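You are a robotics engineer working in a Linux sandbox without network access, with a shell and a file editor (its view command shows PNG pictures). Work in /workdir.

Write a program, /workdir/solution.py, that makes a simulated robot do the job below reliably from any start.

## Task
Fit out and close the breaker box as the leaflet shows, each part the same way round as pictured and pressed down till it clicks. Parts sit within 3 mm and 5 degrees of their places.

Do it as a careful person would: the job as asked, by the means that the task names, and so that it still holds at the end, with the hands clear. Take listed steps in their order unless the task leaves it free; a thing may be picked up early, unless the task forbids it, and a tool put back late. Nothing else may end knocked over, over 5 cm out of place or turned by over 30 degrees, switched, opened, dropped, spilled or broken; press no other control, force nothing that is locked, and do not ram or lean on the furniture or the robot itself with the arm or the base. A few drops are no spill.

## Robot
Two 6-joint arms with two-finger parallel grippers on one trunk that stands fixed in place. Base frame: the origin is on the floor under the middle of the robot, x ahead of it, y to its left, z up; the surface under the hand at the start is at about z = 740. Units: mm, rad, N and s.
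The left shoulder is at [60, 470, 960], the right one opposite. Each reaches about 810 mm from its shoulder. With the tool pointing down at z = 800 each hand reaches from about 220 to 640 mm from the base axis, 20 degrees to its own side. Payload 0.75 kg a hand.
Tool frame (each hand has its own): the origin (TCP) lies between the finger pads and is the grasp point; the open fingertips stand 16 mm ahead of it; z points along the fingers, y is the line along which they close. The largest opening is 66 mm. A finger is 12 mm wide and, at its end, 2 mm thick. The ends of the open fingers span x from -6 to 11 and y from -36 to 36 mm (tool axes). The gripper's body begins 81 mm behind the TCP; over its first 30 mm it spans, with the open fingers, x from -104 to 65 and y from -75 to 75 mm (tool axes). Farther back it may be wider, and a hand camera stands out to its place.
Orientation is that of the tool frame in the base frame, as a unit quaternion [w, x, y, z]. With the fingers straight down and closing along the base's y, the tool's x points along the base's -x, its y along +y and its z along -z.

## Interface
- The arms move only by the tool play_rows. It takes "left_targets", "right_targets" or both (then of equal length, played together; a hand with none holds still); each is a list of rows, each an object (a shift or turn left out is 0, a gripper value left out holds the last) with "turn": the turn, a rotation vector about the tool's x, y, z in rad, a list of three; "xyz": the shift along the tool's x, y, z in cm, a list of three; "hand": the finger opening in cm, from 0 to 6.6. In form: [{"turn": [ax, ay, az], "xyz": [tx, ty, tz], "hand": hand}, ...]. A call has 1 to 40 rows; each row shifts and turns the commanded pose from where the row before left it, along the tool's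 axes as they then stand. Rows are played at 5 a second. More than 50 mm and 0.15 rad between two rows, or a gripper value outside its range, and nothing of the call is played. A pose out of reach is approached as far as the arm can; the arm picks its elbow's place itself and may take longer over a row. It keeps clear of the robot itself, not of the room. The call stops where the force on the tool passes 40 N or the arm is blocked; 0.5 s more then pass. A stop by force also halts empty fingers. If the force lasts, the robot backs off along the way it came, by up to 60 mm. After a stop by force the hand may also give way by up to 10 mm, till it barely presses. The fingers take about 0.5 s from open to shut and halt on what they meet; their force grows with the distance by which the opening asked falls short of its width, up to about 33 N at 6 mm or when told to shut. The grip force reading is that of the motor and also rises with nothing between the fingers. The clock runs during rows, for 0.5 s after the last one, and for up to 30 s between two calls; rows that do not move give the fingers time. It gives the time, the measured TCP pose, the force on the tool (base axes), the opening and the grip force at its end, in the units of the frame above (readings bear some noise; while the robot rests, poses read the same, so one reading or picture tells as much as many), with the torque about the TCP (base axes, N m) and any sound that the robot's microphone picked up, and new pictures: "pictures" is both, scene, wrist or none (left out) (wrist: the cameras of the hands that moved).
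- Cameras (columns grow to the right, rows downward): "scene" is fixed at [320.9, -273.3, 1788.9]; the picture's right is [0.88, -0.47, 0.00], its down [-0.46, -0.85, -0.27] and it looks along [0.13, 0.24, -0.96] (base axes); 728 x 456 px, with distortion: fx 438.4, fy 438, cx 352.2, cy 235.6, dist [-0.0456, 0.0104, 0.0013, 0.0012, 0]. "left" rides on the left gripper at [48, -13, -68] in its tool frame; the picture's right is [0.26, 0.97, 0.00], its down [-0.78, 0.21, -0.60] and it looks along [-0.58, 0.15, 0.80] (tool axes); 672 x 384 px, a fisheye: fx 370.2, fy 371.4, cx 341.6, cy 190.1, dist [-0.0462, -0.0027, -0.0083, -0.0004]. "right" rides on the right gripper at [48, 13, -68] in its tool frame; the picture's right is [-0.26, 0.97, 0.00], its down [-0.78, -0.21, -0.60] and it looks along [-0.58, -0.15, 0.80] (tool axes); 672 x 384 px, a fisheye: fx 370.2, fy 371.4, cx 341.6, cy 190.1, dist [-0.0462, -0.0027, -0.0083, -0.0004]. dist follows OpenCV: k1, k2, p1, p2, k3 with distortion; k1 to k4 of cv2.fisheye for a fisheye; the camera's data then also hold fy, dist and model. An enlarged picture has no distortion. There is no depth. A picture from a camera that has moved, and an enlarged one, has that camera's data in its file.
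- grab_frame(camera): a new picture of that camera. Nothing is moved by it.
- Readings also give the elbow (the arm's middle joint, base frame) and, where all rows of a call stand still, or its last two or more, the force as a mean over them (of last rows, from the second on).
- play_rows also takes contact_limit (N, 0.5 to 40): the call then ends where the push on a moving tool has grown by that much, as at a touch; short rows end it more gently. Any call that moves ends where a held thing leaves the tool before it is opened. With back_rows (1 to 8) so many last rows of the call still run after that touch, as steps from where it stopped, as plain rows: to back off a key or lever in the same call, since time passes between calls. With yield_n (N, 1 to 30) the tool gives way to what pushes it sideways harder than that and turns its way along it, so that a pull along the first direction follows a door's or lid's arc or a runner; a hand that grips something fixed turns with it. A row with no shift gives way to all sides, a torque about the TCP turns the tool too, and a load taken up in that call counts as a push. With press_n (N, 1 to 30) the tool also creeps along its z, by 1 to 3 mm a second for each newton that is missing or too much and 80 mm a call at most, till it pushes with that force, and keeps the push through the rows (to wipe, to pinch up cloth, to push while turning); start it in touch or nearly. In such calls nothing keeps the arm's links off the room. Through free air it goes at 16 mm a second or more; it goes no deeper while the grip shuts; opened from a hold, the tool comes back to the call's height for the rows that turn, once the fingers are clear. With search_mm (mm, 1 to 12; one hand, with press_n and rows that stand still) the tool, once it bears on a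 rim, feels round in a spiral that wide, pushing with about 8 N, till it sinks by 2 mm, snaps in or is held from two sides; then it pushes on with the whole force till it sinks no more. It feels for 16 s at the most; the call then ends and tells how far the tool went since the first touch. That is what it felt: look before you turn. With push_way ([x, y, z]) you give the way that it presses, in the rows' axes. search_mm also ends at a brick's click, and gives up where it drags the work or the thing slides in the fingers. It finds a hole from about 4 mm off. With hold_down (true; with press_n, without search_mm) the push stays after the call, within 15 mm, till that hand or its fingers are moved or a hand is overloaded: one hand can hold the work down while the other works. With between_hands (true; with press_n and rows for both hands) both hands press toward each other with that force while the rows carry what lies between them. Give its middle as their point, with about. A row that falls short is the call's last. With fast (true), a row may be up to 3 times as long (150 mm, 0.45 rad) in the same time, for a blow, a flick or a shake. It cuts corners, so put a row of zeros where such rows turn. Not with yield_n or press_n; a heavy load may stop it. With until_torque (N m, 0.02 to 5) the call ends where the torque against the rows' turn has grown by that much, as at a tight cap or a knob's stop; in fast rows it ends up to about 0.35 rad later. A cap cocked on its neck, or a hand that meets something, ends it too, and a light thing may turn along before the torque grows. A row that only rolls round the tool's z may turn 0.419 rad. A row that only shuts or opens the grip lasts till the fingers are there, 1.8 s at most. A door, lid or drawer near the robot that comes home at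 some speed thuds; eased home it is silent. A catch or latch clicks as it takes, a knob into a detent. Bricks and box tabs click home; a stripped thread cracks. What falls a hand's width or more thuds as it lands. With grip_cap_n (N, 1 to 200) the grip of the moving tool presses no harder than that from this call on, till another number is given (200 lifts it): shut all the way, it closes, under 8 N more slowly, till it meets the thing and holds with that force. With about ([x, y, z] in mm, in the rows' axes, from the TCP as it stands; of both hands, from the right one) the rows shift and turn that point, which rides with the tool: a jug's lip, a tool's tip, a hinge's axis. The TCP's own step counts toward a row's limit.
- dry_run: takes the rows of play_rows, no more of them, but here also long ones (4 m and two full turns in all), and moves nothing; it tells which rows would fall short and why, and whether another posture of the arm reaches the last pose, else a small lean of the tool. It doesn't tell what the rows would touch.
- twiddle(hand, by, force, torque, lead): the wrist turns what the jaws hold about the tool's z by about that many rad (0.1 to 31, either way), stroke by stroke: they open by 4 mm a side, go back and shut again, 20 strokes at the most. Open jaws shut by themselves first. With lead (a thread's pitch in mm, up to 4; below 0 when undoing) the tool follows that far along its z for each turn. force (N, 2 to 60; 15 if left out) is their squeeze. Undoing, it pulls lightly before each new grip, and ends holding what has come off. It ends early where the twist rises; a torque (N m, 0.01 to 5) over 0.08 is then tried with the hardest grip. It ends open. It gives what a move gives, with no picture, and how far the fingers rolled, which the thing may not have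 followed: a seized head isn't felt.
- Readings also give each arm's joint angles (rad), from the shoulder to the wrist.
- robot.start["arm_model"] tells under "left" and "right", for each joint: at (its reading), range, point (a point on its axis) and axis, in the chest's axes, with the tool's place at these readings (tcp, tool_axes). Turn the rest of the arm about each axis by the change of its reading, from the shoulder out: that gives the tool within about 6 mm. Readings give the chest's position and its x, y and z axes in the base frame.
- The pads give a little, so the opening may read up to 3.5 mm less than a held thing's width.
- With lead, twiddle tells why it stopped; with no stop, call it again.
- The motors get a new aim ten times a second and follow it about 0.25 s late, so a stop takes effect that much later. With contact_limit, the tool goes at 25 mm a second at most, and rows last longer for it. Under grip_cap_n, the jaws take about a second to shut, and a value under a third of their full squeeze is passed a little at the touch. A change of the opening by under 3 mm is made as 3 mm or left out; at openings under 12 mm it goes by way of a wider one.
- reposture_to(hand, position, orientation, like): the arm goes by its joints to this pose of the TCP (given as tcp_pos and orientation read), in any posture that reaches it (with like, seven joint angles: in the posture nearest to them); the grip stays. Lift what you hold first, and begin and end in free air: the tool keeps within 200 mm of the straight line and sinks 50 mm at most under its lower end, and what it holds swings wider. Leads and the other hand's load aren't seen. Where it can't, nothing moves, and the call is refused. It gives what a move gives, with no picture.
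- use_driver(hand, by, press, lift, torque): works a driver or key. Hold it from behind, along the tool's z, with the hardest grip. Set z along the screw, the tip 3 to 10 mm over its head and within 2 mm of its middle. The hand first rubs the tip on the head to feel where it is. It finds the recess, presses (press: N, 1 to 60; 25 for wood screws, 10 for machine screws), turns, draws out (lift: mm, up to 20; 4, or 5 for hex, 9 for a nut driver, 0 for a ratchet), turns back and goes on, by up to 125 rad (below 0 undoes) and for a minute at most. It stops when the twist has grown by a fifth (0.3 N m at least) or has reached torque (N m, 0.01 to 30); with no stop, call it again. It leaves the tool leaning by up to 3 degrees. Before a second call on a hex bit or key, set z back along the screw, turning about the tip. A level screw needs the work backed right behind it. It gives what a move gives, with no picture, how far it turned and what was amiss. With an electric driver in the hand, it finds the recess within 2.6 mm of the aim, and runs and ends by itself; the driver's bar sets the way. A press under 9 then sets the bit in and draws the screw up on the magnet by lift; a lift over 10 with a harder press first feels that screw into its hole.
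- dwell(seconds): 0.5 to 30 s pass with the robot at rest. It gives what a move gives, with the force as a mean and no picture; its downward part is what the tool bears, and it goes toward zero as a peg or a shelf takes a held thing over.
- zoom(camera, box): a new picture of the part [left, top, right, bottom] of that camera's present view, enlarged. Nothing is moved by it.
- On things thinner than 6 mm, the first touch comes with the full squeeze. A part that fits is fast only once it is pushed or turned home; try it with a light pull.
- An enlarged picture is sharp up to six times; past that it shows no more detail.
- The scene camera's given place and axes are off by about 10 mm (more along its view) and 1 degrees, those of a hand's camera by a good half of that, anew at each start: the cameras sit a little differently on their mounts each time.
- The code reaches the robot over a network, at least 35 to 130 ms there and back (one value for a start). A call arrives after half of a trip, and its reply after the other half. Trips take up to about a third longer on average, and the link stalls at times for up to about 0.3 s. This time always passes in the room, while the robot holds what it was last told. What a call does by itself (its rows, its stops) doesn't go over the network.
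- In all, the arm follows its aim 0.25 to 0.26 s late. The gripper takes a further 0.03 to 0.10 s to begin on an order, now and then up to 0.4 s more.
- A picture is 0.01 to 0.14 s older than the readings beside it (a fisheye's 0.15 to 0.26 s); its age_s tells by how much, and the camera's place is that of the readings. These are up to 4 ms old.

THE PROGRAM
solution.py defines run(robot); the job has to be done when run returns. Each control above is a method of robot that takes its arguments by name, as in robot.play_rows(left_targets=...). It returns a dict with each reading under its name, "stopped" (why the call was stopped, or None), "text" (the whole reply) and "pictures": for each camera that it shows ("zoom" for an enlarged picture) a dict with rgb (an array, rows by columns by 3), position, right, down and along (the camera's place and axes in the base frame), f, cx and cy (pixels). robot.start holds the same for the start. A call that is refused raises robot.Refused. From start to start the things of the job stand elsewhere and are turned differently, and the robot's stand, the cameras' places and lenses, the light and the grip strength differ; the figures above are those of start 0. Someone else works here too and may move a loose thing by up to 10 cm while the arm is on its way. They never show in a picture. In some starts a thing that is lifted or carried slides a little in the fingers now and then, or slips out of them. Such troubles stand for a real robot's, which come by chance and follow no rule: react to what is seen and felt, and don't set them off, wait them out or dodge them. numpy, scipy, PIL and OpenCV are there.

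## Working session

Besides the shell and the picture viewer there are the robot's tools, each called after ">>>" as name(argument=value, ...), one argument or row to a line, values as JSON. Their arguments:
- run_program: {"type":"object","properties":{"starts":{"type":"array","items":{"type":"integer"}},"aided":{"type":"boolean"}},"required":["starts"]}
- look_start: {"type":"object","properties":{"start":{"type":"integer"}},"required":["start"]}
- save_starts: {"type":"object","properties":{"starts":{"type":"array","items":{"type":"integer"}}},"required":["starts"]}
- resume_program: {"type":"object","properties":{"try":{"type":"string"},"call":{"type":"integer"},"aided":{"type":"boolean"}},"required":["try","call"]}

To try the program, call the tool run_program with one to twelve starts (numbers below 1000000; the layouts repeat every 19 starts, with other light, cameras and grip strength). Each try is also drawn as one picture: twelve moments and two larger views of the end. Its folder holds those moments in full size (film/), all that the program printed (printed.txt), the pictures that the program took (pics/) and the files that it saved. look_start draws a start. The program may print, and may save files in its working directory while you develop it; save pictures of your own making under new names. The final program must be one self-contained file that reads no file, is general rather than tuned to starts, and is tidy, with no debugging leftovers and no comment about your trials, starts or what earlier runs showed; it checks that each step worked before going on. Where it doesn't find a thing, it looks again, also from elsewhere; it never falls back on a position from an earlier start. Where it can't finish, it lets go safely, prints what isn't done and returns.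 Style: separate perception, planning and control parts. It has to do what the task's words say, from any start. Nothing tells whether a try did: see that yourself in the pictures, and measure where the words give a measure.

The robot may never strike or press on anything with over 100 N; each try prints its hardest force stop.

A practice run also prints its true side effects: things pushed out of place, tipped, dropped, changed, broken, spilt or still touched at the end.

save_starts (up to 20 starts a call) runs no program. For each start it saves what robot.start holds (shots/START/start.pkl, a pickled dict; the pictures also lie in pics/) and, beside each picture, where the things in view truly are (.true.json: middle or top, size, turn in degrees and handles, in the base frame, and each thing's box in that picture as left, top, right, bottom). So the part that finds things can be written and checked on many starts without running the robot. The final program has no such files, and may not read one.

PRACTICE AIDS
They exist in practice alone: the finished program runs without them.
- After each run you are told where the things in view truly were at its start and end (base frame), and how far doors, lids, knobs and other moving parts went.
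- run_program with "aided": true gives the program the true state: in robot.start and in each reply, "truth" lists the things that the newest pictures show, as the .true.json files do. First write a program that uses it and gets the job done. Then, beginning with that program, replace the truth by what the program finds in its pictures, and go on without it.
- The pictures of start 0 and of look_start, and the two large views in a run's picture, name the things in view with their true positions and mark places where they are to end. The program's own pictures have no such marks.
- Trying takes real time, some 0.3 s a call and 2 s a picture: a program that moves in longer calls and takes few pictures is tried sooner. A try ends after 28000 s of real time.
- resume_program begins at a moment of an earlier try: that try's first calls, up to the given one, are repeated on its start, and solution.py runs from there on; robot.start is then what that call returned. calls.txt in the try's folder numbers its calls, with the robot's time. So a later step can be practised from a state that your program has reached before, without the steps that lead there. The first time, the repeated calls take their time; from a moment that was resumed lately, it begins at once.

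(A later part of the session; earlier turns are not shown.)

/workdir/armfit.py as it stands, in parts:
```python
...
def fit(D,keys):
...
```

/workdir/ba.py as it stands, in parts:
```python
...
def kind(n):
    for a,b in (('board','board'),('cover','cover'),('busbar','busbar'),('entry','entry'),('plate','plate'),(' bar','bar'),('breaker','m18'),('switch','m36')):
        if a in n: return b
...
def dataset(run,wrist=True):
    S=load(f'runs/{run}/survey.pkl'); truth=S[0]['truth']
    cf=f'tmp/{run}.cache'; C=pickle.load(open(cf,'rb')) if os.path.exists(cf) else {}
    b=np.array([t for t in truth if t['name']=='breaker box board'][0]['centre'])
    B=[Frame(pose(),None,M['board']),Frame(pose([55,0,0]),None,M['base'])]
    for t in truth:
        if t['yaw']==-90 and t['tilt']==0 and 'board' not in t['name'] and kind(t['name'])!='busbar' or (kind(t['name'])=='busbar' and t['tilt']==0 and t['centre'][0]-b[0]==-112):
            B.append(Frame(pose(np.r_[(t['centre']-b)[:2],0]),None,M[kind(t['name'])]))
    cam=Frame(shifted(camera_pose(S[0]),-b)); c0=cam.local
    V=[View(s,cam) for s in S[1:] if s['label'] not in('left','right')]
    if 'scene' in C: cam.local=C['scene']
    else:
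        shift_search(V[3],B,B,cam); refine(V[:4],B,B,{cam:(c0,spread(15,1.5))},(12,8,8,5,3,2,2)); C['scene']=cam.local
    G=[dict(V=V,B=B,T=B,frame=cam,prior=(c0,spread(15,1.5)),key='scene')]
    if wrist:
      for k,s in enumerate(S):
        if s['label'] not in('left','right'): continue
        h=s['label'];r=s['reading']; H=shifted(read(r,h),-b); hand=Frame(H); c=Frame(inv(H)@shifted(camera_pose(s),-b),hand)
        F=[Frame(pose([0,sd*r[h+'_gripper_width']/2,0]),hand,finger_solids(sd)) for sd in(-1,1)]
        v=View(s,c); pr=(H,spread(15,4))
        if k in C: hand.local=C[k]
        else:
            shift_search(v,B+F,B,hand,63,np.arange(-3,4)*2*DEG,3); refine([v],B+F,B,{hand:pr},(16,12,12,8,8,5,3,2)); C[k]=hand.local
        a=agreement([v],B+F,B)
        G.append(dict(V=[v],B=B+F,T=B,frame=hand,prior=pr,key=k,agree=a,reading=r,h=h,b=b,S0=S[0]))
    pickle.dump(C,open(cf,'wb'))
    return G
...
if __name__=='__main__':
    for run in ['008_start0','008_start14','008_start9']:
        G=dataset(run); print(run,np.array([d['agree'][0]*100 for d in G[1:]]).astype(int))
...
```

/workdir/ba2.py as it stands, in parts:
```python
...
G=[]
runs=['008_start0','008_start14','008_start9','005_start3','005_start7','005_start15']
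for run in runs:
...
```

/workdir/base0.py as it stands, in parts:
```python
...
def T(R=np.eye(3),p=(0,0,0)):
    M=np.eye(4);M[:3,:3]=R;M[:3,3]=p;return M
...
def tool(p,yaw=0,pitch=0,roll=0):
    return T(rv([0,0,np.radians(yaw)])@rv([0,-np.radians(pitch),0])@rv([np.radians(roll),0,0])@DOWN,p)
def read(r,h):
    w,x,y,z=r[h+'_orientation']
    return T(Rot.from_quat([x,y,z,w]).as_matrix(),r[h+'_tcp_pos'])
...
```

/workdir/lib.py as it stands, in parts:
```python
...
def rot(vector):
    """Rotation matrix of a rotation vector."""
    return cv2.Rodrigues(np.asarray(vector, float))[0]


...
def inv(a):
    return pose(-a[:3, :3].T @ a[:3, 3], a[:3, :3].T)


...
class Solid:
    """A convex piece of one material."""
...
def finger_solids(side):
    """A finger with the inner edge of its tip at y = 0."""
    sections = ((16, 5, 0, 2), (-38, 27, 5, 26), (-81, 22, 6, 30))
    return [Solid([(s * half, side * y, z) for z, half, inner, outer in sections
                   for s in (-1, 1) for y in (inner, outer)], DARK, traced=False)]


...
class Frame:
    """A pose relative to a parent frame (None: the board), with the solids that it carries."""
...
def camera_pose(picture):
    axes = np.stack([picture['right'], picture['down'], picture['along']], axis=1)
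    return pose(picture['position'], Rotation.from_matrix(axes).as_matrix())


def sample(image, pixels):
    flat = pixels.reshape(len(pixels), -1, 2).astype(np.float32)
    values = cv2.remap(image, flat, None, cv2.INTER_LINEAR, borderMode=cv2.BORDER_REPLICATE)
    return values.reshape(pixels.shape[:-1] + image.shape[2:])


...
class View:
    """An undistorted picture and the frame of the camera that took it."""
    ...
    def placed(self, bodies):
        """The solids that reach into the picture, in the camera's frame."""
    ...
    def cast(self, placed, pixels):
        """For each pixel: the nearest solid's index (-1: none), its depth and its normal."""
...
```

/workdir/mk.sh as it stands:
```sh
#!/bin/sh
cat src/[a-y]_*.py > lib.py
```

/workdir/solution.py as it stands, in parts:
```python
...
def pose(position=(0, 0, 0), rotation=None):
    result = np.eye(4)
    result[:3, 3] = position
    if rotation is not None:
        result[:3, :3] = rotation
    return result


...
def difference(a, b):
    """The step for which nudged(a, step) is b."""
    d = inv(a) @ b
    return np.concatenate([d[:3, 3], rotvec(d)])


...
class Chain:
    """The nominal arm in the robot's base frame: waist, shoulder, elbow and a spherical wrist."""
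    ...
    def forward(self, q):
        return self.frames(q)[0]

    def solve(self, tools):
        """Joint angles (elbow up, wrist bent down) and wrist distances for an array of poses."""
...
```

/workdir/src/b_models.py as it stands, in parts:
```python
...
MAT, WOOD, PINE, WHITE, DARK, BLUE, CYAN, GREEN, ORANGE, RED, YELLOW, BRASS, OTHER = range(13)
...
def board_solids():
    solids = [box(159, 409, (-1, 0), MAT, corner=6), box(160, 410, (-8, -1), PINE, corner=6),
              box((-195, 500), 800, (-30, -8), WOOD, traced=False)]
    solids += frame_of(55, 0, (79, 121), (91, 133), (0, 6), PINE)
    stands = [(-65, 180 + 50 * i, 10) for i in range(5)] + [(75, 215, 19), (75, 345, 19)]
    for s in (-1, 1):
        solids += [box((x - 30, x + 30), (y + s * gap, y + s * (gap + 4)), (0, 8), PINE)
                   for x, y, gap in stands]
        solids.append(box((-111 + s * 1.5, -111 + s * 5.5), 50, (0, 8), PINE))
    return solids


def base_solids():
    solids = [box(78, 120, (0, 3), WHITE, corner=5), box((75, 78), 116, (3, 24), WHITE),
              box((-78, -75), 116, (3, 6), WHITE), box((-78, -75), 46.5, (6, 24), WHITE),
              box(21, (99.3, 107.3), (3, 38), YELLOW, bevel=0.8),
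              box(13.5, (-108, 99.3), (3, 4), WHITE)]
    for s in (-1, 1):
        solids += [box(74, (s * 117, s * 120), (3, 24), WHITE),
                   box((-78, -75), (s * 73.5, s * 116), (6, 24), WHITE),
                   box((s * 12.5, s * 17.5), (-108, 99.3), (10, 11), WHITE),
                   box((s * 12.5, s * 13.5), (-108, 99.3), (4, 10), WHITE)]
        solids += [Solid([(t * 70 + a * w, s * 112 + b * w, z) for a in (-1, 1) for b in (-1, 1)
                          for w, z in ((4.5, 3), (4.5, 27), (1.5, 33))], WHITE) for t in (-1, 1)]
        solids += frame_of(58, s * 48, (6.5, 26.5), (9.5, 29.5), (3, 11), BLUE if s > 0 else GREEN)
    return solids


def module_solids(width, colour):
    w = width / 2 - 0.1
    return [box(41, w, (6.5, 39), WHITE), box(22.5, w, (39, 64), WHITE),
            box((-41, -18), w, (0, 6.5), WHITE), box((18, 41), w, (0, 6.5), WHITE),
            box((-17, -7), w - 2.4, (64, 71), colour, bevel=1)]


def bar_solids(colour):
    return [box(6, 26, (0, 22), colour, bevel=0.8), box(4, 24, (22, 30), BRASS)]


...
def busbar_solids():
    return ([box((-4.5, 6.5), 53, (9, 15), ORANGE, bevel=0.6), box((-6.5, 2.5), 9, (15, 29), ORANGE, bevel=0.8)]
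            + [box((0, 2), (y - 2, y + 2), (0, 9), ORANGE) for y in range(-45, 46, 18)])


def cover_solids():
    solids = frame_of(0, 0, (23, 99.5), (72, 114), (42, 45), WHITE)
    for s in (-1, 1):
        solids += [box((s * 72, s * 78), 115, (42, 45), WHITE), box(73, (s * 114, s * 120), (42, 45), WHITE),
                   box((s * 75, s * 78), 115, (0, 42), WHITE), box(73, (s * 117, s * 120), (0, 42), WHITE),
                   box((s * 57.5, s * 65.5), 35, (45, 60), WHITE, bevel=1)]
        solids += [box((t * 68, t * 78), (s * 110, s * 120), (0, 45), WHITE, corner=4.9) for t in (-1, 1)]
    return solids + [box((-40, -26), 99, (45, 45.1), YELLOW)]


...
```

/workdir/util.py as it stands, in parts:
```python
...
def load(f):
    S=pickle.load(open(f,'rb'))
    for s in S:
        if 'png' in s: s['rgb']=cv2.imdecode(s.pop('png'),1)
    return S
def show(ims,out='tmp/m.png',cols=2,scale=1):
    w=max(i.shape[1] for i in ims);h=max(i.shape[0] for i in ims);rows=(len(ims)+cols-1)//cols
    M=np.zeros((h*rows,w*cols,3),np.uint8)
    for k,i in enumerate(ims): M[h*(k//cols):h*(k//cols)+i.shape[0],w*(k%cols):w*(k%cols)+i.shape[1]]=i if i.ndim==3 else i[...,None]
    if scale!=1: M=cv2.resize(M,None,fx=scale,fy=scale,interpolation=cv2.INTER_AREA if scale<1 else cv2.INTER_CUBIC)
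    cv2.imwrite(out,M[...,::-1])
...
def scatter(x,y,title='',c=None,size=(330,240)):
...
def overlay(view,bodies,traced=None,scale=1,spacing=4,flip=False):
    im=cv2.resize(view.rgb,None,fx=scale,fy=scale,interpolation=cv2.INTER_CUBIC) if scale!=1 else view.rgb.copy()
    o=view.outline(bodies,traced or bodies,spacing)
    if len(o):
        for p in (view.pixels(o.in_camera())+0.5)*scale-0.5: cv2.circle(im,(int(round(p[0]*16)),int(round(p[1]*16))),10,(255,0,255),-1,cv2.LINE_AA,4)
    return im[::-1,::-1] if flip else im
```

View /workdir/tmp/m.png

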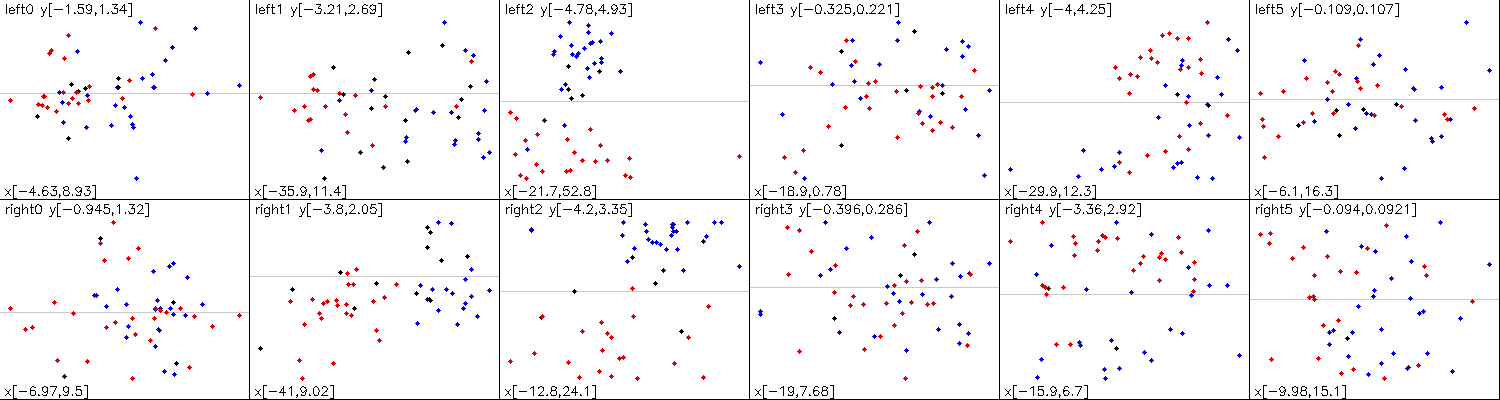

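```bash
cd /workdir && cat fitfric.py; python fitfric.py 2>&1 | tail -30; python -c "
import pickle
L=pickle.load(open('runs/008_start0/log.pkl','rb')); print(L[10]['text'])"
```

```text
from lib import *
from util import *
from scipy.optimize import least_squares
from base0 import read
np.set_printoptions(precision=2,suppress=True,linewidth=150)
ims=[]
for s in (0,14,9):
    S=load(f'runs/008_start{s}/survey.pkl'); L=pickle.load(open(f'runs/008_start{s}/log.pkl','rb'))
    for h in('left','right'):
        if s==9 and h=='right': continue
        c=Chain(S[0]['arm_model'][h],pose(S[0]['chest']))
        Q=[];C=[];G=[];D=[];prev=None;W=[];J=[];N=[]
        for r in L:
            if r['h']!=h: continue
            q=np.array(r[h+'_joint angles'])[c.USED]; T,P,A=c.frames(q); N.append(difference(T,read(r,h)))
            pts=[(P[1]+P[2])/2,(P[2]+P[3])/2,P[3]+T[:3,2]*90-T[:3,0]*10]; m=[0.8,0.85,0.75]; first=[0,0,1,2,2,2]
            g=np.array([sum(m[k]*9.81*np.cross(A[j],pts[k]-P[j])[2]/1000 for k in range(first[j],3)) for j in range(6)])
            if prev is not None: Q.append(q);C.append(c.forward(r['qc']));G.append(g);D.append(q-prev);W.append(np.r_[r[h+'_mean force'],r[h+'_moment']]);J.append(np.c_[np.cross(A,T[:3,3]-P)/1000,A])
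            prev=q
        Q,C,G,D,W,J=map(np.array,(Q,C,G,D,W,J))
        def res(x,ret=False):
            E=c.solve(pose(x[:3],rot(x[3:]/1000))@C)[0]-Q; out=[];co=[]
            for j in range(6):
                m=abs(D[:,j])>0.0025; s_=np.sign(D[m,j])
                A=np.c_[s_,G[m,j],s_*abs(G[m,j])] if j in(1,2,3,4) else s_[:,None]
                k=np.linalg.lstsq(A,E[m,j]*1000,rcond=None)[0]; out.append(E[m,j]*1000-A@k);co.append((k,out[-1].std()))
            return (E,co) if ret else np.concatenate(out)
        x=least_squares(res,np.zeros(6),loss='soft_l1').x; E,co=res(x,True); print(s,h,x,'fk-read',np.std(N,0)*[1,1,1,57,57,57]); print('   ',*[f'{k} {e:.1f} |' for k,e in co])
        for j in range(6): ims.append(scatter(np.arange(len(E)),E[:,j]*1000,f'{s}{h[0]} j{j}',np.where(abs(D[:,j])<0.002,2,D[:,j]<0),size=(260,200)))
show(ims,cols=6)
0 left [ 12.5  -18.96   6.02 -18.31 -11.66  -0.76] fk-read [0.31 0.34 0.31 0.07 0.06 0.06]
    [1.91] 2.3 | [3.99 2.36 1.34] 6.1 | [ 41.66   4.7  -10.38] 10.8 | [ 1.21 17.69  0.95] 2.6 | [ 1.79 -8.37 -2.26] 7.1 | [3.05] 3.6 |
0 right [ 16.46  17.72   5.68  15.39 -13.6   -3.67] fk-read [0.3  0.36 0.34 0.06 0.07 0.07]
    [1.12] 2.6 | [5.1  2.64 1.36] 2.7 | [12.15  2.95 -1.55] 4.1 | [ 2.17 18.96 -7.9 ] 3.4 | [ 2.09  2.78 -0.93] 3.8 | [2.76] 4.3 |
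14 left [ 12.72 -19.84   8.22 -19.32 -11.9    0.07] fk-read [0.34 0.32 0.31 0.06 0.07 0.07]
    [0.99] 2.5 | [6.3  3.02 0.91] 3.3 | [ 43.09   3.24 -11.84] 5.8 | [  2.09  15.8  -15.71] 4.5 | [ 3.79 -3.23 -2.63] 4.5 | [-0.28] 6.2 |
14 right [ 18.06  15.52   4.62  15.44 -18.33   2.73] fk-read [0.29 0.31 0.29 0.07 0.06 0.06]
    [1.42] 2.3 | [13.85  2.83  0.16] 5.1 | [22.44  3.39 -4.05] 8.3 | [ 2.58 21.09 -0.61] 3.6 | [  5.19  13.61 -15.43] 5.9 | [2.64] 5.3 |
9 left [ 13.69 -17.08   6.24 -16.78 -13.44  -2.86] fk-read [0.37 0.3  0.36 0.07 0.07 0.07]
    [0.18] 2.2 | [4.3  2.32 1.41] 2.9 | [7.81 4.34 0.  ] 5.5 | [ 1.3  10.94  9.21] 4.0 | [ 2.59 -3.17  1.11] 4.5 | [2.38] 4.2 |
t: 41.2
left_tcp_pos: [417.3, -7.8, 850.9]
left_orientation: [0.2, 0.233, 0.949, -0.076]
left_contact_force: [10.7, -16.4, -4.0]
left_mean force: [9.73, -15.08, -3.7]
left_moment: [0.2, 0.21, 0.08]
left_gripper_width: 65.8
left_grasp_force: 0.0
left_joint angles: [0.981, 0.714, 0.0, 1.253, -0.218, 0.784, 0.621]
left_elbow: [194.1, 270.0, 1148.0]
right_tcp_pos: [200.0, -698.1, 992.1]
right_orientation: [-0.007, 0.423, 0.906, 0.016]
right_contact_force: [4.8, -7.3, 2.3]
right_mean force: [4.62, -7.67, 2.09]
right_moment: [0.22, 0.08, -0.02]
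right_gripper_width: 66.0
right_grasp_force: 0.1
right_joint angles: [-1.033, -0.253, 0.0, 2.072, 0.019, 1.353, -0.164]
right_elbow: [51.0, -455.1, 1265.0]
left joints allow a turn about the tool's z of: [3.665, -2.443]
chest position: [-0.1, -0.1, 959.9]
chest axes: [[1.0, 0.0, 0.0], [0.0, 1.0, 0.0], [0.0, 0.0, 1.0]]
```

```bash
cd /workdir && cat > tmp/exp.py <<'E'
def run(robot):
    L=[]; st=robot.start; rng=np.random.default_rng(1); H=('left','right')
    ch={h:Chain(st['arm_model'][h],pose(st['chest position'])) for h in H}
    qc={h:np.array(st['arm_model'][h]['at'])[Chain.USED] for h in ch}
    def go(Q,tag='',still=0):
        for n in range(1,41):
            D={}
            for h in H:
                P=[ch[h].forward(qc[h]+(Q[h]-qc[h])*i/n) for i in range(n+1)]
                D[h]=[difference(a,b) for a,b in zip(P,P[1:])]
            if all(np.linalg.norm(d[:3])<35 and np.linalg.norm(d[3:])<0.13 for h in H for d in D[h]): break
        r=robot.play_rows(**{h+'_targets':[{'xyz':list(d[:3]/10),'turn':list(d[3:])} for d in D[h]]+[{'xyz':[0,0,0]}]*still for h in H}); qc.update(Q)
        r={k:v for k,v in r.items() if k not in('pictures','truth')}; r['tag']=tag; r['qc']=dict(Q); L.append(r); return r
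    q0={'left':ch['left'].solve(tool([480,100,850],pitch=30))[0],'right':ch['right'].solve(tool([400,-250,850]))[0]}
    go(q0)
    tri=np.r_[0:30:2,30:-30:-2,-30:31:2,28:-1:-4]/1000
    for a in tri: go({h:q0[h]+a for h in H},'all')
    for j in range(6):
        for a in tri: go({h:q0[h]+a*np.eye(6)[j]*(1 if j in(1,2) else 0.5) for h in H},f'j{j}')
    for k in range(12):
        d=rng.normal(size=6)*0.1
        go({h:q0[h]+d for h in H},'away'); go(q0,'back'); go(q0,'rest'); go(q0,'rest',5)
    pickle.dump((L,st['arm_model'],st['chest position']),open('log.pkl','wb'))
E
cat src/a_* src/c_* base0.py tmp/exp.py > solution.py
```

```text
(no output)
```

>>> run_program(
  starts=[6],
)

```text
start 6: the program ran to its end; ended at 544 s after 637 calls; force stops 0; side effects: none; picture: runs/009_start6/film.png
truly, at the start (base frame, mm): neutral bar middle [380.0, -135.0, 763.0], turned -90.0 degrees; earth bar middle [380.0, -230.0, 763.0], turned -90.0 degrees; cable entry middle [318.0, -115.0, 757.0], turned -90.0 degrees; cable entry middle [318.0, -180.0, 757.0], turned -90.0 degrees; red-lever main switch middle [515.0, 415.0, 783.0], turned -90.0 degrees; blue-lever safety switch middle [578.0, 324.0, 766.0], turned -8.0 degrees; orange-lever breaker middle [375.0, 350.0, 783.0], turned -90.0 degrees; black-lever breaker middle [375.0, 450.0, 783.0], turned -90.0 degrees; black-lever breaker middle [375.0, 300.0, 783.0], turned -90.0 degrees; green-lever breaker middle [375.0, 400.0, 783.0], turned -90.0 degrees; green-lever breaker middle [375.0, 250.0, 783.0], turned -90.0 degrees; comb busbar middle [328.0, 70.0, 763.0], turned -90.0 degrees; front cover middle [510.0, -210.0, 778.0], turned -90.0 degrees; blanking plate middle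 [318.0, -255.0, 754.0], turned -90.0 degrees; blanking plate middle [306.0, -337.0, 754.0], turned -123.0 degrees; breaker box board middle [440.0, 70.0, 748.0], turned -90.0 degrees
truly, at the end (base frame, mm): neutral bar middle [380.0, -135.0, 763.0], turned -90.0 degrees; earth bar middle [380.0, -230.0, 763.0], turned -90.0 degrees; cable entry middle [318.0, -115.0, 757.0], turned -90.0 degrees; cable entry middle [318.0, -180.0, 757.0], turned -90.0 degrees; red-lever main switch middle [515.0, 415.0, 783.0], turned -90.0 degrees; blue-lever safety switch middle [578.0, 324.0, 766.0], turned -8.0 degrees; orange-lever breaker middle [375.0, 350.0, 783.0], turned -90.0 degrees; black-lever breaker middle [375.0, 450.0, 783.0], turned -90.0 degrees; black-lever breaker middle [375.0, 300.0, 783.0], turned -90.0 degrees; green-lever breaker middle [375.0, 400.0, 783.0], turned -90.0 degrees; green-lever breaker middle [375.0, 250.0, 783.0], turned -90.0 degrees; comb busbar middle [328.0, 70.0, 763.0], turned -90.0 degrees; front cover middle [510.0, -210.0, 778.0], turned -90.0 degrees; blanking plate middle [318.0, -255.0, 754.0], turned -90.0 degrees; blanking plate middle [306.0, -337.0, 754.0], turned -123.0 degrees; breaker box base middle [495.0, 70.0, 767.0], turned -90.0 degrees
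```

```bash
cd /workdir && cat > tmp/k.py <<'E'
import sys; sys.path.insert(0,'.')
from lib import *
from util import *
np.set_printoptions(precision=1,suppress=True,linewidth=170)
L,am,chest=pickle.load(open('runs/009_start6/log.pkl','rb')); ims=[]
for h in('left','right'):
  for mode in('all','one'):
    for j in range(6):
        R=[r for r in L if r['tag']==('all' if mode=='all' else f'j{j}')]
        qc=np.array([r['qc'][h][j] for r in R]); q=np.array([r[h+'_joint angles'][Chain.USED[j]] for r in R])
        ims.append(scatter((qc-qc[0])*1000,(q-qc[0])*1000,f'{h}{j}{mode}',c=np.diff(qc,prepend=0)>0,size=(250,220)))
show(ims,cols=6)
for h in('left',):
  R=[r for r in L if r['tag'] in('away','back','rest')]
  for i in range(0,len(R),4):
    f=lambda r:np.array(r[h+'_joint angles'])[Chain.USED]
    print(((R[i+1]['qc'][h]-R[i]['qc'][h])*1000).astype(int),*[((r['qc'][h]-f(r))*1000).round().astype(int) for r in R[i+1:i+4:2]])
E
python tmp/k.py
```

```text
[-34 -82 -33 130 -90 -44] [ -2 -27  -6  12  -7 -12] [ -2 -27  -6   8  -7 -12]
[ 53 -58 -36 -29  -2 -54] [ -6 -27  -6   3  -7 -17] [ -6 -27  -6   3  -5 -16]
[ 73  16  48 -59  -3  29] [ -1 -10  13  -2  -4  -7] [ -1 -10  12   0  -4  -9]
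[  78   25    0   27 -129 -100] [ -2  -1   6   6  -7 -16] [ -2  -1   6   6  -7 -16]
[271 188  17  42 -21 -21] [ -2   4   3   8  -4 -14] [ -2   4   3   8  -4 -14]
[-211  111   37 -204  -64  -66] [ -1  -3  19   0 -11 -17] [ -1  -3  17   0  -9 -16]
[ 51 164 -16 -10 122  68] [ -1   6 -11   3   0 -11] [-1  4 -6  0 -4 -7]
[ 7 94  9 -9 -3 50] [  3   6   1   1  -5 -11] [  3   6   1   3  -5 -12]
[-59 -89 -32  81 -73  50] [ -2 -34   3   8 -11  -5] [ -2 -34   3   6 -11  -5]
[-87 107 -91   2 124  31] [  1   0 -13   6   9  -9] [  1   0 -11   6   9  -9]
[ -5 -27  98 110 -19  46] [ -4 -24   3   6  -9 -12] [ -4 -24   3   6  -9 -12]
[ -23  -75  164  -25 -122   29] [ -2 -31  17   0 -12  -5] [ -1 -29  13   0 -11  -5]
```

View /workdir/tmp/m.png

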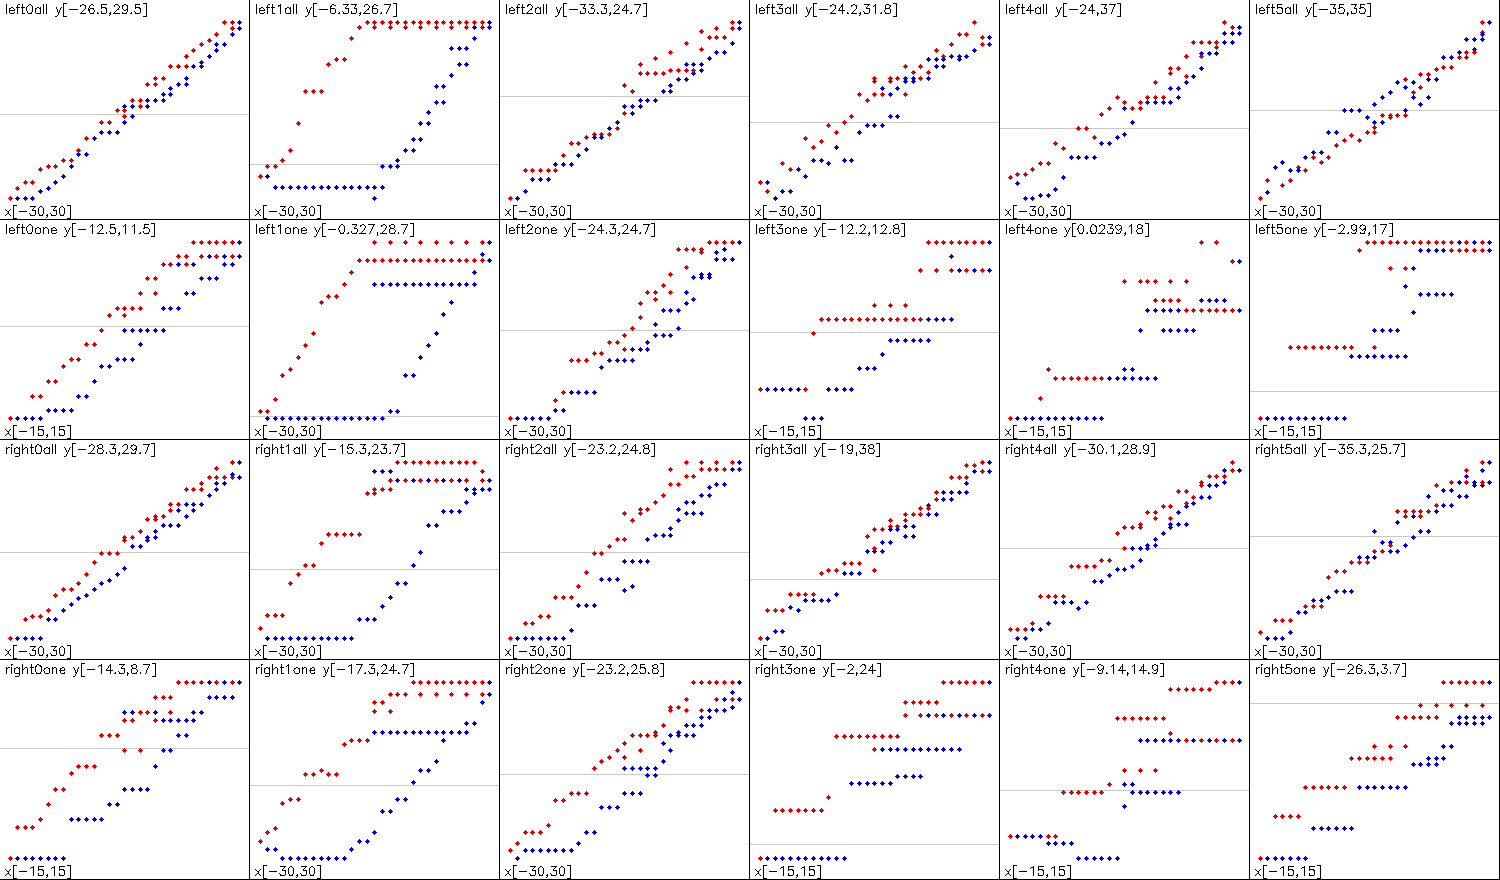

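```bash
cd /workdir
python - <<'E'
from util import *
show([cv2.imread(glob.glob(f'shots/{i}/pics/*scene.png')[0])[...,::-1] for i in range(19)],cols=4,scale=0.52)
E
```

```text
(no output)
```

View /workdir/tmp/m.png

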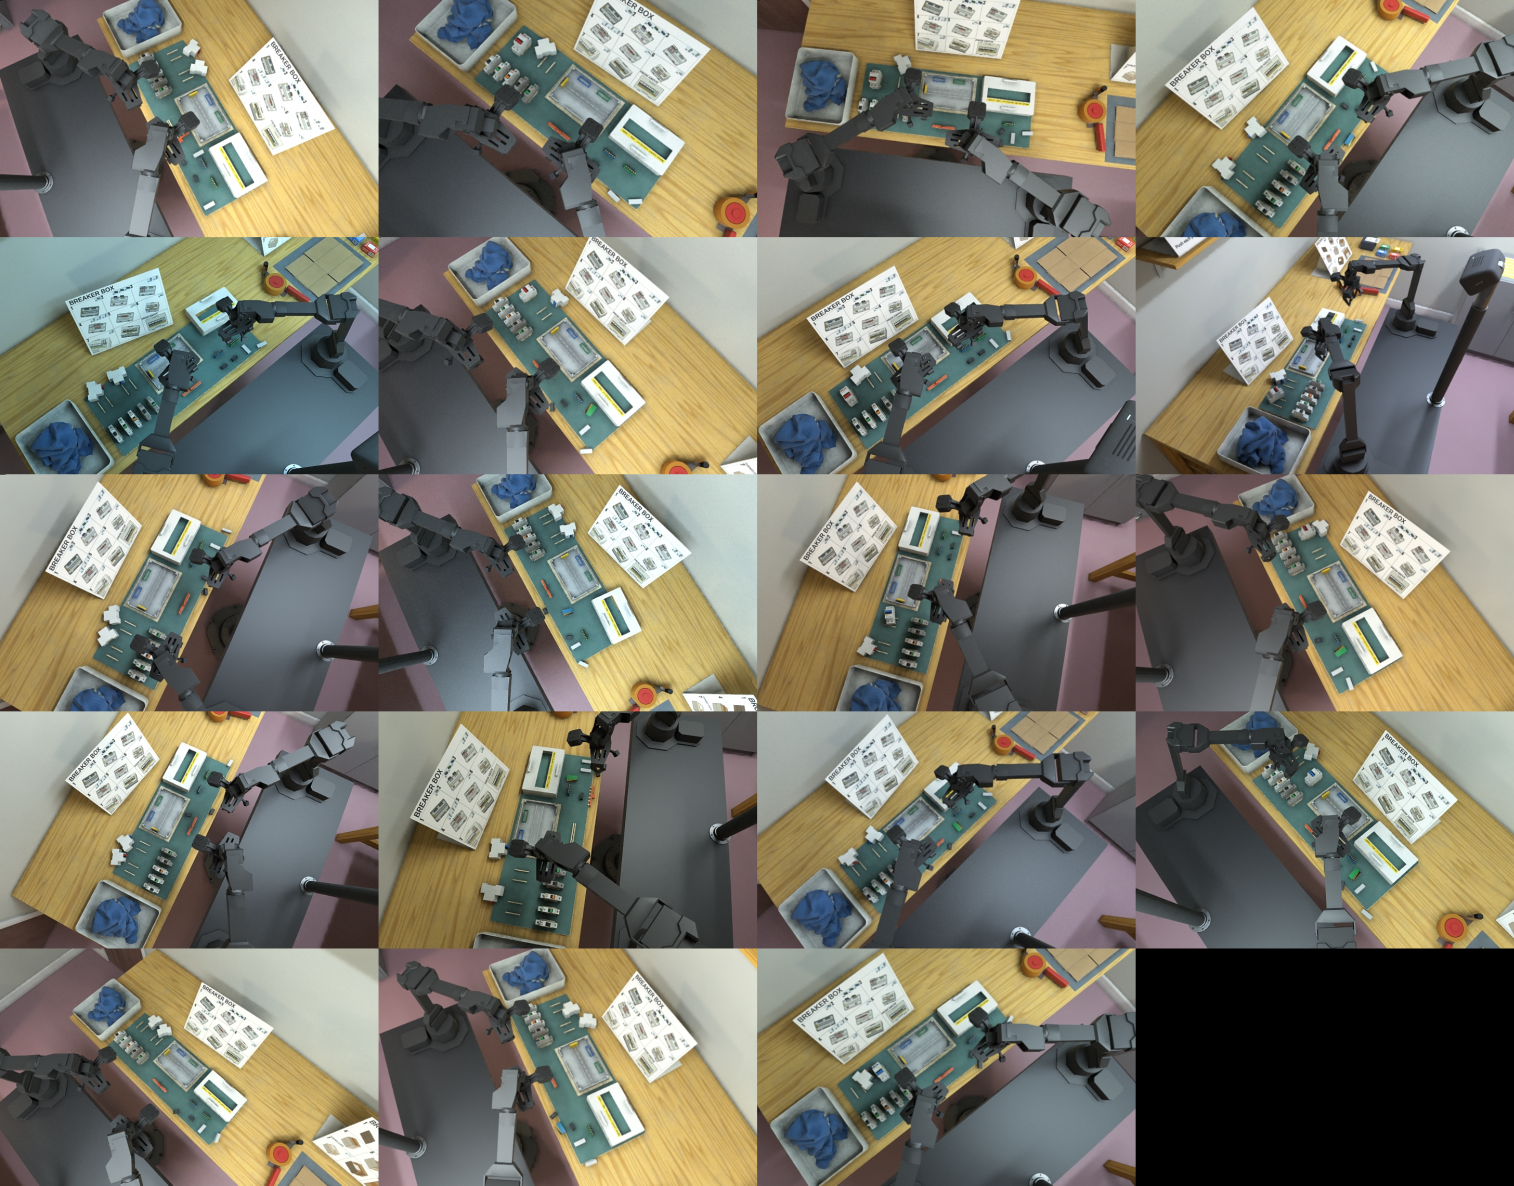

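```bash
cd /workdir && python - <<'E'
s=open('src/b_models.py').read()
s=s.replace("(91, 133), (0, 6), PINE","(91, 133), (0, 4), PINE")
s=s.replace("((4.5, 3), (4.5, 27), (1.5, 33))","((4.5, 3), (4.5, 28), (1.5, 34))")
s=s.replace("(6.5, 39)","(6, 38)").replace("(39, 64)","(38, 64)").replace("(0, 6.5), WHITE","(0, 6), WHITE")
s=s.replace("(s * 57.5, s * 65.5)","(s * 57, s * 66)")
s=s.replace("53, (9, 15)","53, (8, 15)").replace("(y - 2, y + 2), (0, 9)","(y - 3, y + 3), (0, 8)")
open('src/b_models.py','w').write(s)
E
./mk.sh; cat > tmp/k.py <<'E'
import sys; sys.path.insert(0,'.')
from ba import *
np.set_printoptions(precision=2,suppress=True,linewidth=200)
N='MAT WOOD PINE WHITE DARK BLUE CYAN GREEN ORANGE RED YELLOW BRASS'.split()
col={'neutral':BLUE,'earth':GREEN,'red':RED,'blue':CYAN,'orange':ORANGE,'black':DARK,'green':GREEN}
out={};ims=[]
for run in ['008_start0','008_start14','008_start9','005_start3','005_start7','005_start15']:
    G=dataset(run); S0=pickle.load(open(f'runs/{run}/survey.pkl','rb'))[0]; truth=S0['truth']; b=np.array([t for t in truth if t['name']=='breaker box board'][0]['centre'])
    for f in G[0]['T'][2:]:
        t=min(truth,key=lambda t:np.linalg.norm((t['centre']-b)[:2]-f.local[:2,3])); k=kind(t['name']); c=col.get(t['name'].replace('-',' ').split()[0])
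        if k=='bar': f.solids=bar_solids(c)
        if k in('m18','m36'): f.solids=module_solids(int(k[1:]),c)
    for cam in('scene','left','right'):
        P=[];Lb=[];ex=[]
        for d in G:
            if d.get('h','scene')!=cam: continue
            for v in d['V']:
                g=np.mgrid[4:v.size[0]-4:6,4:v.size[1]-4:6].reshape(2,-1).T.astype(float); pl=v.placed(d['B']); mats=np.array([p[1].material for p in pl]+[OTHER])
                m=np.array([mats[v.cast(pl,g+o)[0]] for o in([3,0],[-3,0],[0,3],[0,-3])]); ok=(m==m[0]).all(0)
                px=sample(cv2.GaussianBlur(v.rgb,(0,0),1),g[ok]).astype(float); P.append(px); Lb.append(m[0][ok])
                if (Lb[-1]==MAT).sum()>50: ex.append(np.median(px[Lb[-1]==MAT],0))
        if not P: continue
        P=np.vstack(P);Lb=np.hstack(Lb); out[run,cam]=(P,Lb); ex=np.array(ex)
        print(run,cam,'mat',ex.mean(0).round(),ex.std(0).round(),' '.join(f'{N[k]}{tuple(np.median(P[Lb==k],0).astype(int).tolist())}'.replace(' ','') for k in range(1,12) if (Lb==k).sum()>5))
    del G
pickle.dump(out,open('tmp/colours.pkl','wb'))
E
python tmp/k.py
```

```text
008_start0 scene mat [ 92. 130. 127.] [ 8. 12. 12.] WOOD(210,183,113) PINE(215,211,179) WHITE(192,204,206) DARK(75,81,85) BLUE(61,131,206) GREEN(59,166,101) ORANGE(246,150,48) YELLOW(237,222,68) BRASS(84,77,56)
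008_start0 left mat [ 80. 113. 110.] [6. 8. 8.] WOOD(180,159,103) PINE(181,177,148) WHITE(142,151,150) DARK(38,38,35) BLUE(36,73,121) GREEN(43,113,70) ORANGE(215,129,62) YELLOW(124,107,39) BRASS(52,57,51)
008_start0 right mat [62. 92. 91.] [ 8. 12. 11.] WOOD(163,147,91) PINE(151,153,129) WHITE(116,128,128) DARK(32,34,31) BLUE(25,59,96) GREEN(26,75,45) YELLOW(162,155,46) BRASS(51,46,27)
008_start14 scene mat [ 74. 110. 111.] [5. 8. 8.] WOOD(174,154,98) PINE(172,172,151) WHITE(156,171,178) DARK(52,59,63) BLUE(44,97,150) GREEN(47,131,81) ORANGE(209,107,74) YELLOW(213,194,61) BRASS(53,52,47)
008_start14 left mat [ 70. 101. 100.] [10. 14. 14.] WOOD(170,148,94) PINE(163,159,134) WHITE(127,136,136) DARK(31,32,29) BLUE(28,61,106) GREEN(32,91,54) ORANGE(203,108,78) YELLOW(126,106,29) BRASS(47,49,46)
008_start14 right mat [67. 99. 99.] [ 8. 12. 12.] WOOD(173,153,97) PINE(154,152,130) WHITE(133,144,147) DARK(33,34,31) BLUE(23,49,83) GREEN(31,84,53) ORANGE(187,94,61) YELLOW(186,174,56) BRASS(54,48,31)
008_start9 scene mat [ 86. 131. 132.] [5. 8. 8.] WOOD(197,179,114) PINE(203,209,183) WHITE(164,183,190) DARK(52,58,64) BLUE(56,127,214) GREEN(53,160,102) ORANGE(233,122,81) YELLOW(197,191,71) BRASS(91,90,71)
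008_start9 left mat [ 86. 128. 127.] [ 9. 13. 13.] WOOD(193,178,116) PINE(200,204,175) WHITE(154,171,174) DARK(41,43,41) BLUE(38,82,143) GREEN(47,124,79) ORANGE(226,125,84) YELLOW(131,121,47) BRASS(119,130,125)
008_start9 right mat [ 85. 121. 116.] [21. 16. 13.] WOOD(201,180,111) PINE(177,176,146) WHITE(136,148,144) DARK(40,42,38) BLUE(33,75,127) GREEN(38,111,67) ORANGE(206,102,63) YELLOW(135,120,36) BRASS(71,69,49)
005_start3 scene mat [ 85. 123. 119.] [ 9. 13. 13.] WOOD(193,168,102) PINE(190,189,158) WHITE(188,203,202) DARK(64,69,70) BLUE(60,129,206) GREEN(56,157,95) ORANGE(240,136,95) YELLOW(225,213,64) BRASS(72,65,47)
005_start7 scene mat [ 83. 119. 125.] [3. 5. 6.] WOOD(193,168,112) PINE(172,164,148) WHITE(157,169,180) DARK(55,61,68) BLUE(47,98,146) GREEN(48,122,85) ORANGE(206,124,55) YELLOW(188,175,59) BRASS(59,60,53)
005_start15 scene mat [ 76. 113. 110.] [6. 9. 9.] WOOD(180,161,100) PINE(179,180,152) WHITE(154,169,169) DARK(52,58,59) BLUE(44,95,144) CYAN(36,116,204) GREEN(46,136,79) ORANGE(212,103,61) YELLOW(211,194,61) BRASS(46,49,39)
```

```bash
cd /workdir && cat > tmp/k.py <<'E'
import sys; sys.path.insert(0,'.')
from lib import *
from util import *
np.set_printoptions(precision=2,suppress=True,linewidth=200)
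N='MAT WOOD PINE WHITE DARK BLUE CYAN GREEN ORANGE RED YELLOW BRASS'.split()
out=pickle.load(open('tmp/colours.pkl','rb')); F=[];L=[];C=[]
for k,(P,Lb) in out.items():
    l=np.log(P+8); l-=np.median(l[Lb==MAT],0)-np.log(np.array([80,114,112])+8); F.append(np.c_[l[:,0]-l[:,1],l[:,2]-l[:,1],l[:,1]]); L.append(Lb); C.append(P)
F=np.vstack(F);L=np.hstack(L);C=np.vstack(C)
for m in range(12):
    f=F[L==m]
    if len(f): print(N[m],len(f),*np.percentile(f,[5,25,50,75,95],axis=0).T)
im=np.full((700,1400,3),255,np.uint8); rng=np.random.default_rng(0)
cols=[(0,130,130),(200,160,0),(255,150,200),(150,150,150),(0,0,0),(0,0,255),(0,200,255),(0,200,0),(255,100,0),(255,0,0),(230,230,0),(120,60,0)]
for m in range(11):
    f=F[L==m]
    for p in f[rng.permutation(len(f))[:1500]]:
        cv2.circle(im,(int(350+p[0]*260),int(280-p[1]*260)),1,cols[m],-1); cv2.circle(im,(int(1050+p[0]*260),int(690-(p[2]-2.8)*240)),1,cols[m],-1)
show([im],cols=1)
E
python tmp/k.py
```

```text
MAT 991993 [-0.36 -0.34 -0.32 -0.31 -0.09] [-0.05 -0.02 -0.02 -0.01  0.  ] [4.24 4.7  4.8  4.89 4.98]
WOOD 522811 [-0.05  0.08  0.14  0.16  0.18] [-0.53 -0.49 -0.46 -0.28 -0.01] [4.58 5.03 5.14 5.25 5.46]
PINE 71593 [-0.01  0.01  0.02  0.03  0.05] [-0.23 -0.18 -0.16 -0.15 -0.13] [4.39 5.04 5.23 5.34 5.43]
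WHITE 553673 [-0.09 -0.07 -0.06 -0.04 -0.01] [-0.08 -0.03  0.    0.02  0.03] [4.39 4.91 5.14 5.32 5.5 ]
DARK 471331 [-0.08 -0.03 -0.01  0.02  0.12] [-0.21 -0.1  -0.07 -0.04  0.01] [3.32 3.62 3.85 4.19 5.31]
BLUE 5613 [-0.86 -0.75 -0.68 -0.57 -0.39] [0.13 0.23 0.47 0.51 0.54] [3.89 4.23 4.53 4.75 4.9 ]
CYAN 154 [-1.07 -1.03 -0.89 -0.71 -0.24] [0.26 0.5  0.52 0.54 0.55] [3.79 4.67 4.85 4.86 4.94]
GREEN 7148 [-1.17 -1.   -0.89 -0.75 -0.45] [-0.6  -0.5  -0.45 -0.4  -0.24] [4.12 4.56 4.8  5.03 5.2 ]
ORANGE 13764 [0.4  0.55 0.65 0.71 0.79] [-0.59 -0.43 -0.36 -0.27 -0.15] [3.84 4.55 4.76 4.87 5.03]
YELLOW 14480 [0.03 0.07 0.08 0.12 0.15] [-1.27 -1.16 -1.06 -0.9  -0.54] [4.3  4.82 5.16 5.38 5.53]
BRASS 3155 [-0.24 -0.04  0.02  0.14  0.21] [-0.8  -0.61 -0.27 -0.04  0.01] [3.59 3.95 4.21 4.8  5.25]
```

View /workdir/tmp/m.png

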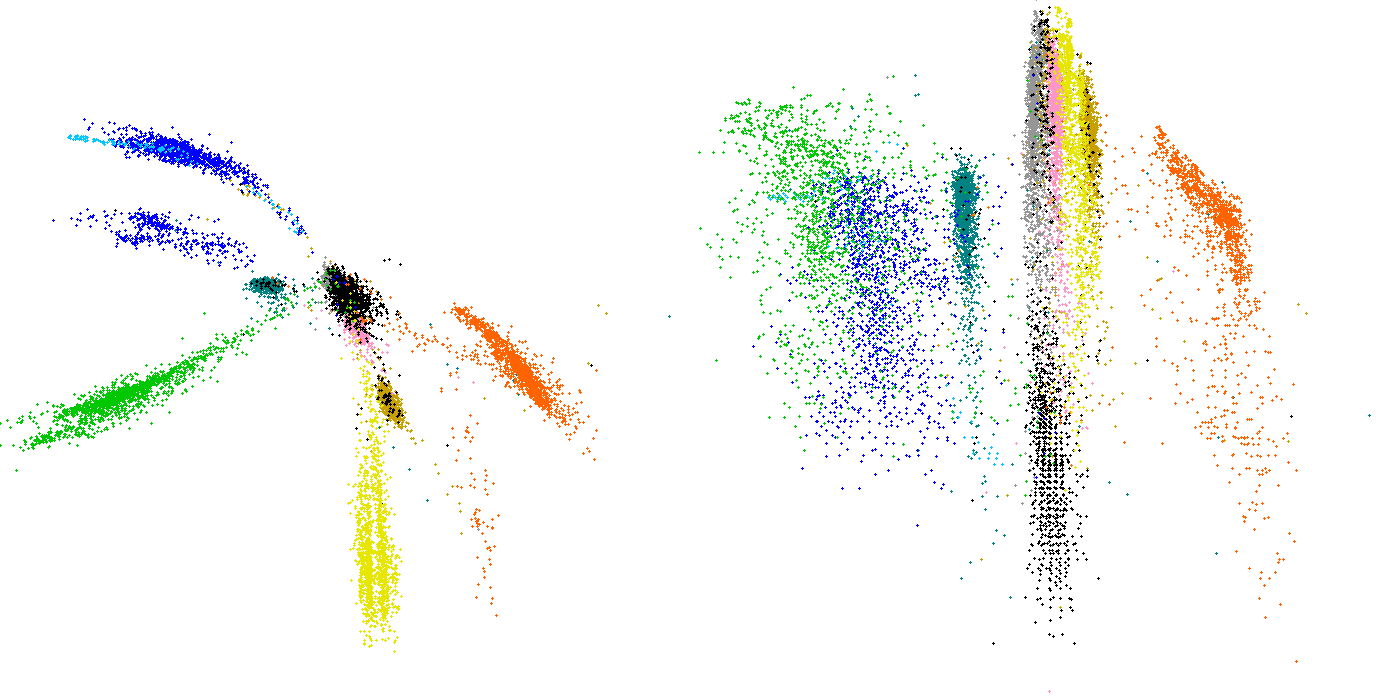

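```bash
cd /workdir && cat > tmp/k.py <<'E'
import sys; sys.path.insert(0,'.')
from ba import *
import armfit
A=pickle.load(open('tmp/armdata.pkl','rb')); ims=[]; FD=[]
for run in ['008_start0','008_start14','008_start9']:
    S=load(f'runs/{run}/survey.pkl')
    for h in('left','right'):
        D=[d for d in A if d['run']==run and d['h']==h]; ch,x,r,w=armfit.fit(D,['off','mount','base'])
        P=[s for s in S if s['label']==h]
        for wd in(25,45,66):
            Q=[s for s in P if abs(s['reading'][h+'_gripper_width']-wd)<3]; s=dict(Q[0]); s['rgb']=np.mean([q['rgb'] for q in Q],0).astype(np.uint8)
            m0=inv(read(s['reading'],h))@camera_pose(s); m=pose(x['mount'][:3],rot(x['mount'][3:]))@m0; W=[q['reading'][h+'_gripper_width'] for q in Q]
            FD.append((s,m,m0,np.mean(W),h))
            if wd==45 or run=='008_start9': continue
            v=View(s,Frame(m)); F=[Frame(pose([0,sd*np.mean(W)/2,0]),None,[Solid(finger_solids(sd)[0].vertices,DARK)]) for sd in(-1,1)]
            ims.append(overlay(v,F,flip=True)[270:640]); print(W,m0[:3,3],s['f'],s['cx'],s['cy'])
show(ims,cols=2); pickle.dump(FD,open('tmp/fingers.pkl','wb'))
E
python tmp/k.py | cut -c1-150
```

```text
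[25.1, 24.8, 25.1, 24.6, 25.1, 25.1] [ 47.1 -14.2 -68.2] 302.0 328.0 449.8
[66.0, 65.8, 65.8, 66.0, 66.0, 65.8, 65.8, 66.0, 66.0, 66.0, 66.0, 65.8, 65.8] [ 47.3 -14.3 -68. ] 302.0 328.0 449.8
[25.1, 24.8, 25.1, 25.1, 24.6, 25.1] [ 47.7  12.4 -67.4] 302.0 328.0 449.8
[66.0, 66.0, 66.0, 66.0, 66.0, 66.0, 66.0, 65.8, 65.8, 66.0, 66.0, 65.8, 65.8] [ 47.7  12.5 -67.8] 302.0 328.0 449.8
[25.1, 24.6, 24.8, 24.6, 25.1, 24.8] [ 47.5 -13.8 -68.3] 302.0 328.0 449.8
[66.0, 65.5, 65.5, 65.8, 65.8, 65.5, 65.5, 66.0, 66.0, 66.0, 66.0, 65.8, 65.8] [ 47.3 -13.4 -68.5] 302.0 328.0 449.8
[25.1, 24.6, 25.1, 24.8, 24.6, 25.1] [ 47.7  12.8 -67.5] 302.0 328.0 449.8
[66.0, 65.8, 65.8, 66.0, 66.0, 66.0, 66.0, 65.5, 65.5, 66.0, 66.0, 65.5, 65.5] [ 47.6  12.6 -67.5] 302.0 328.0 449.8
```

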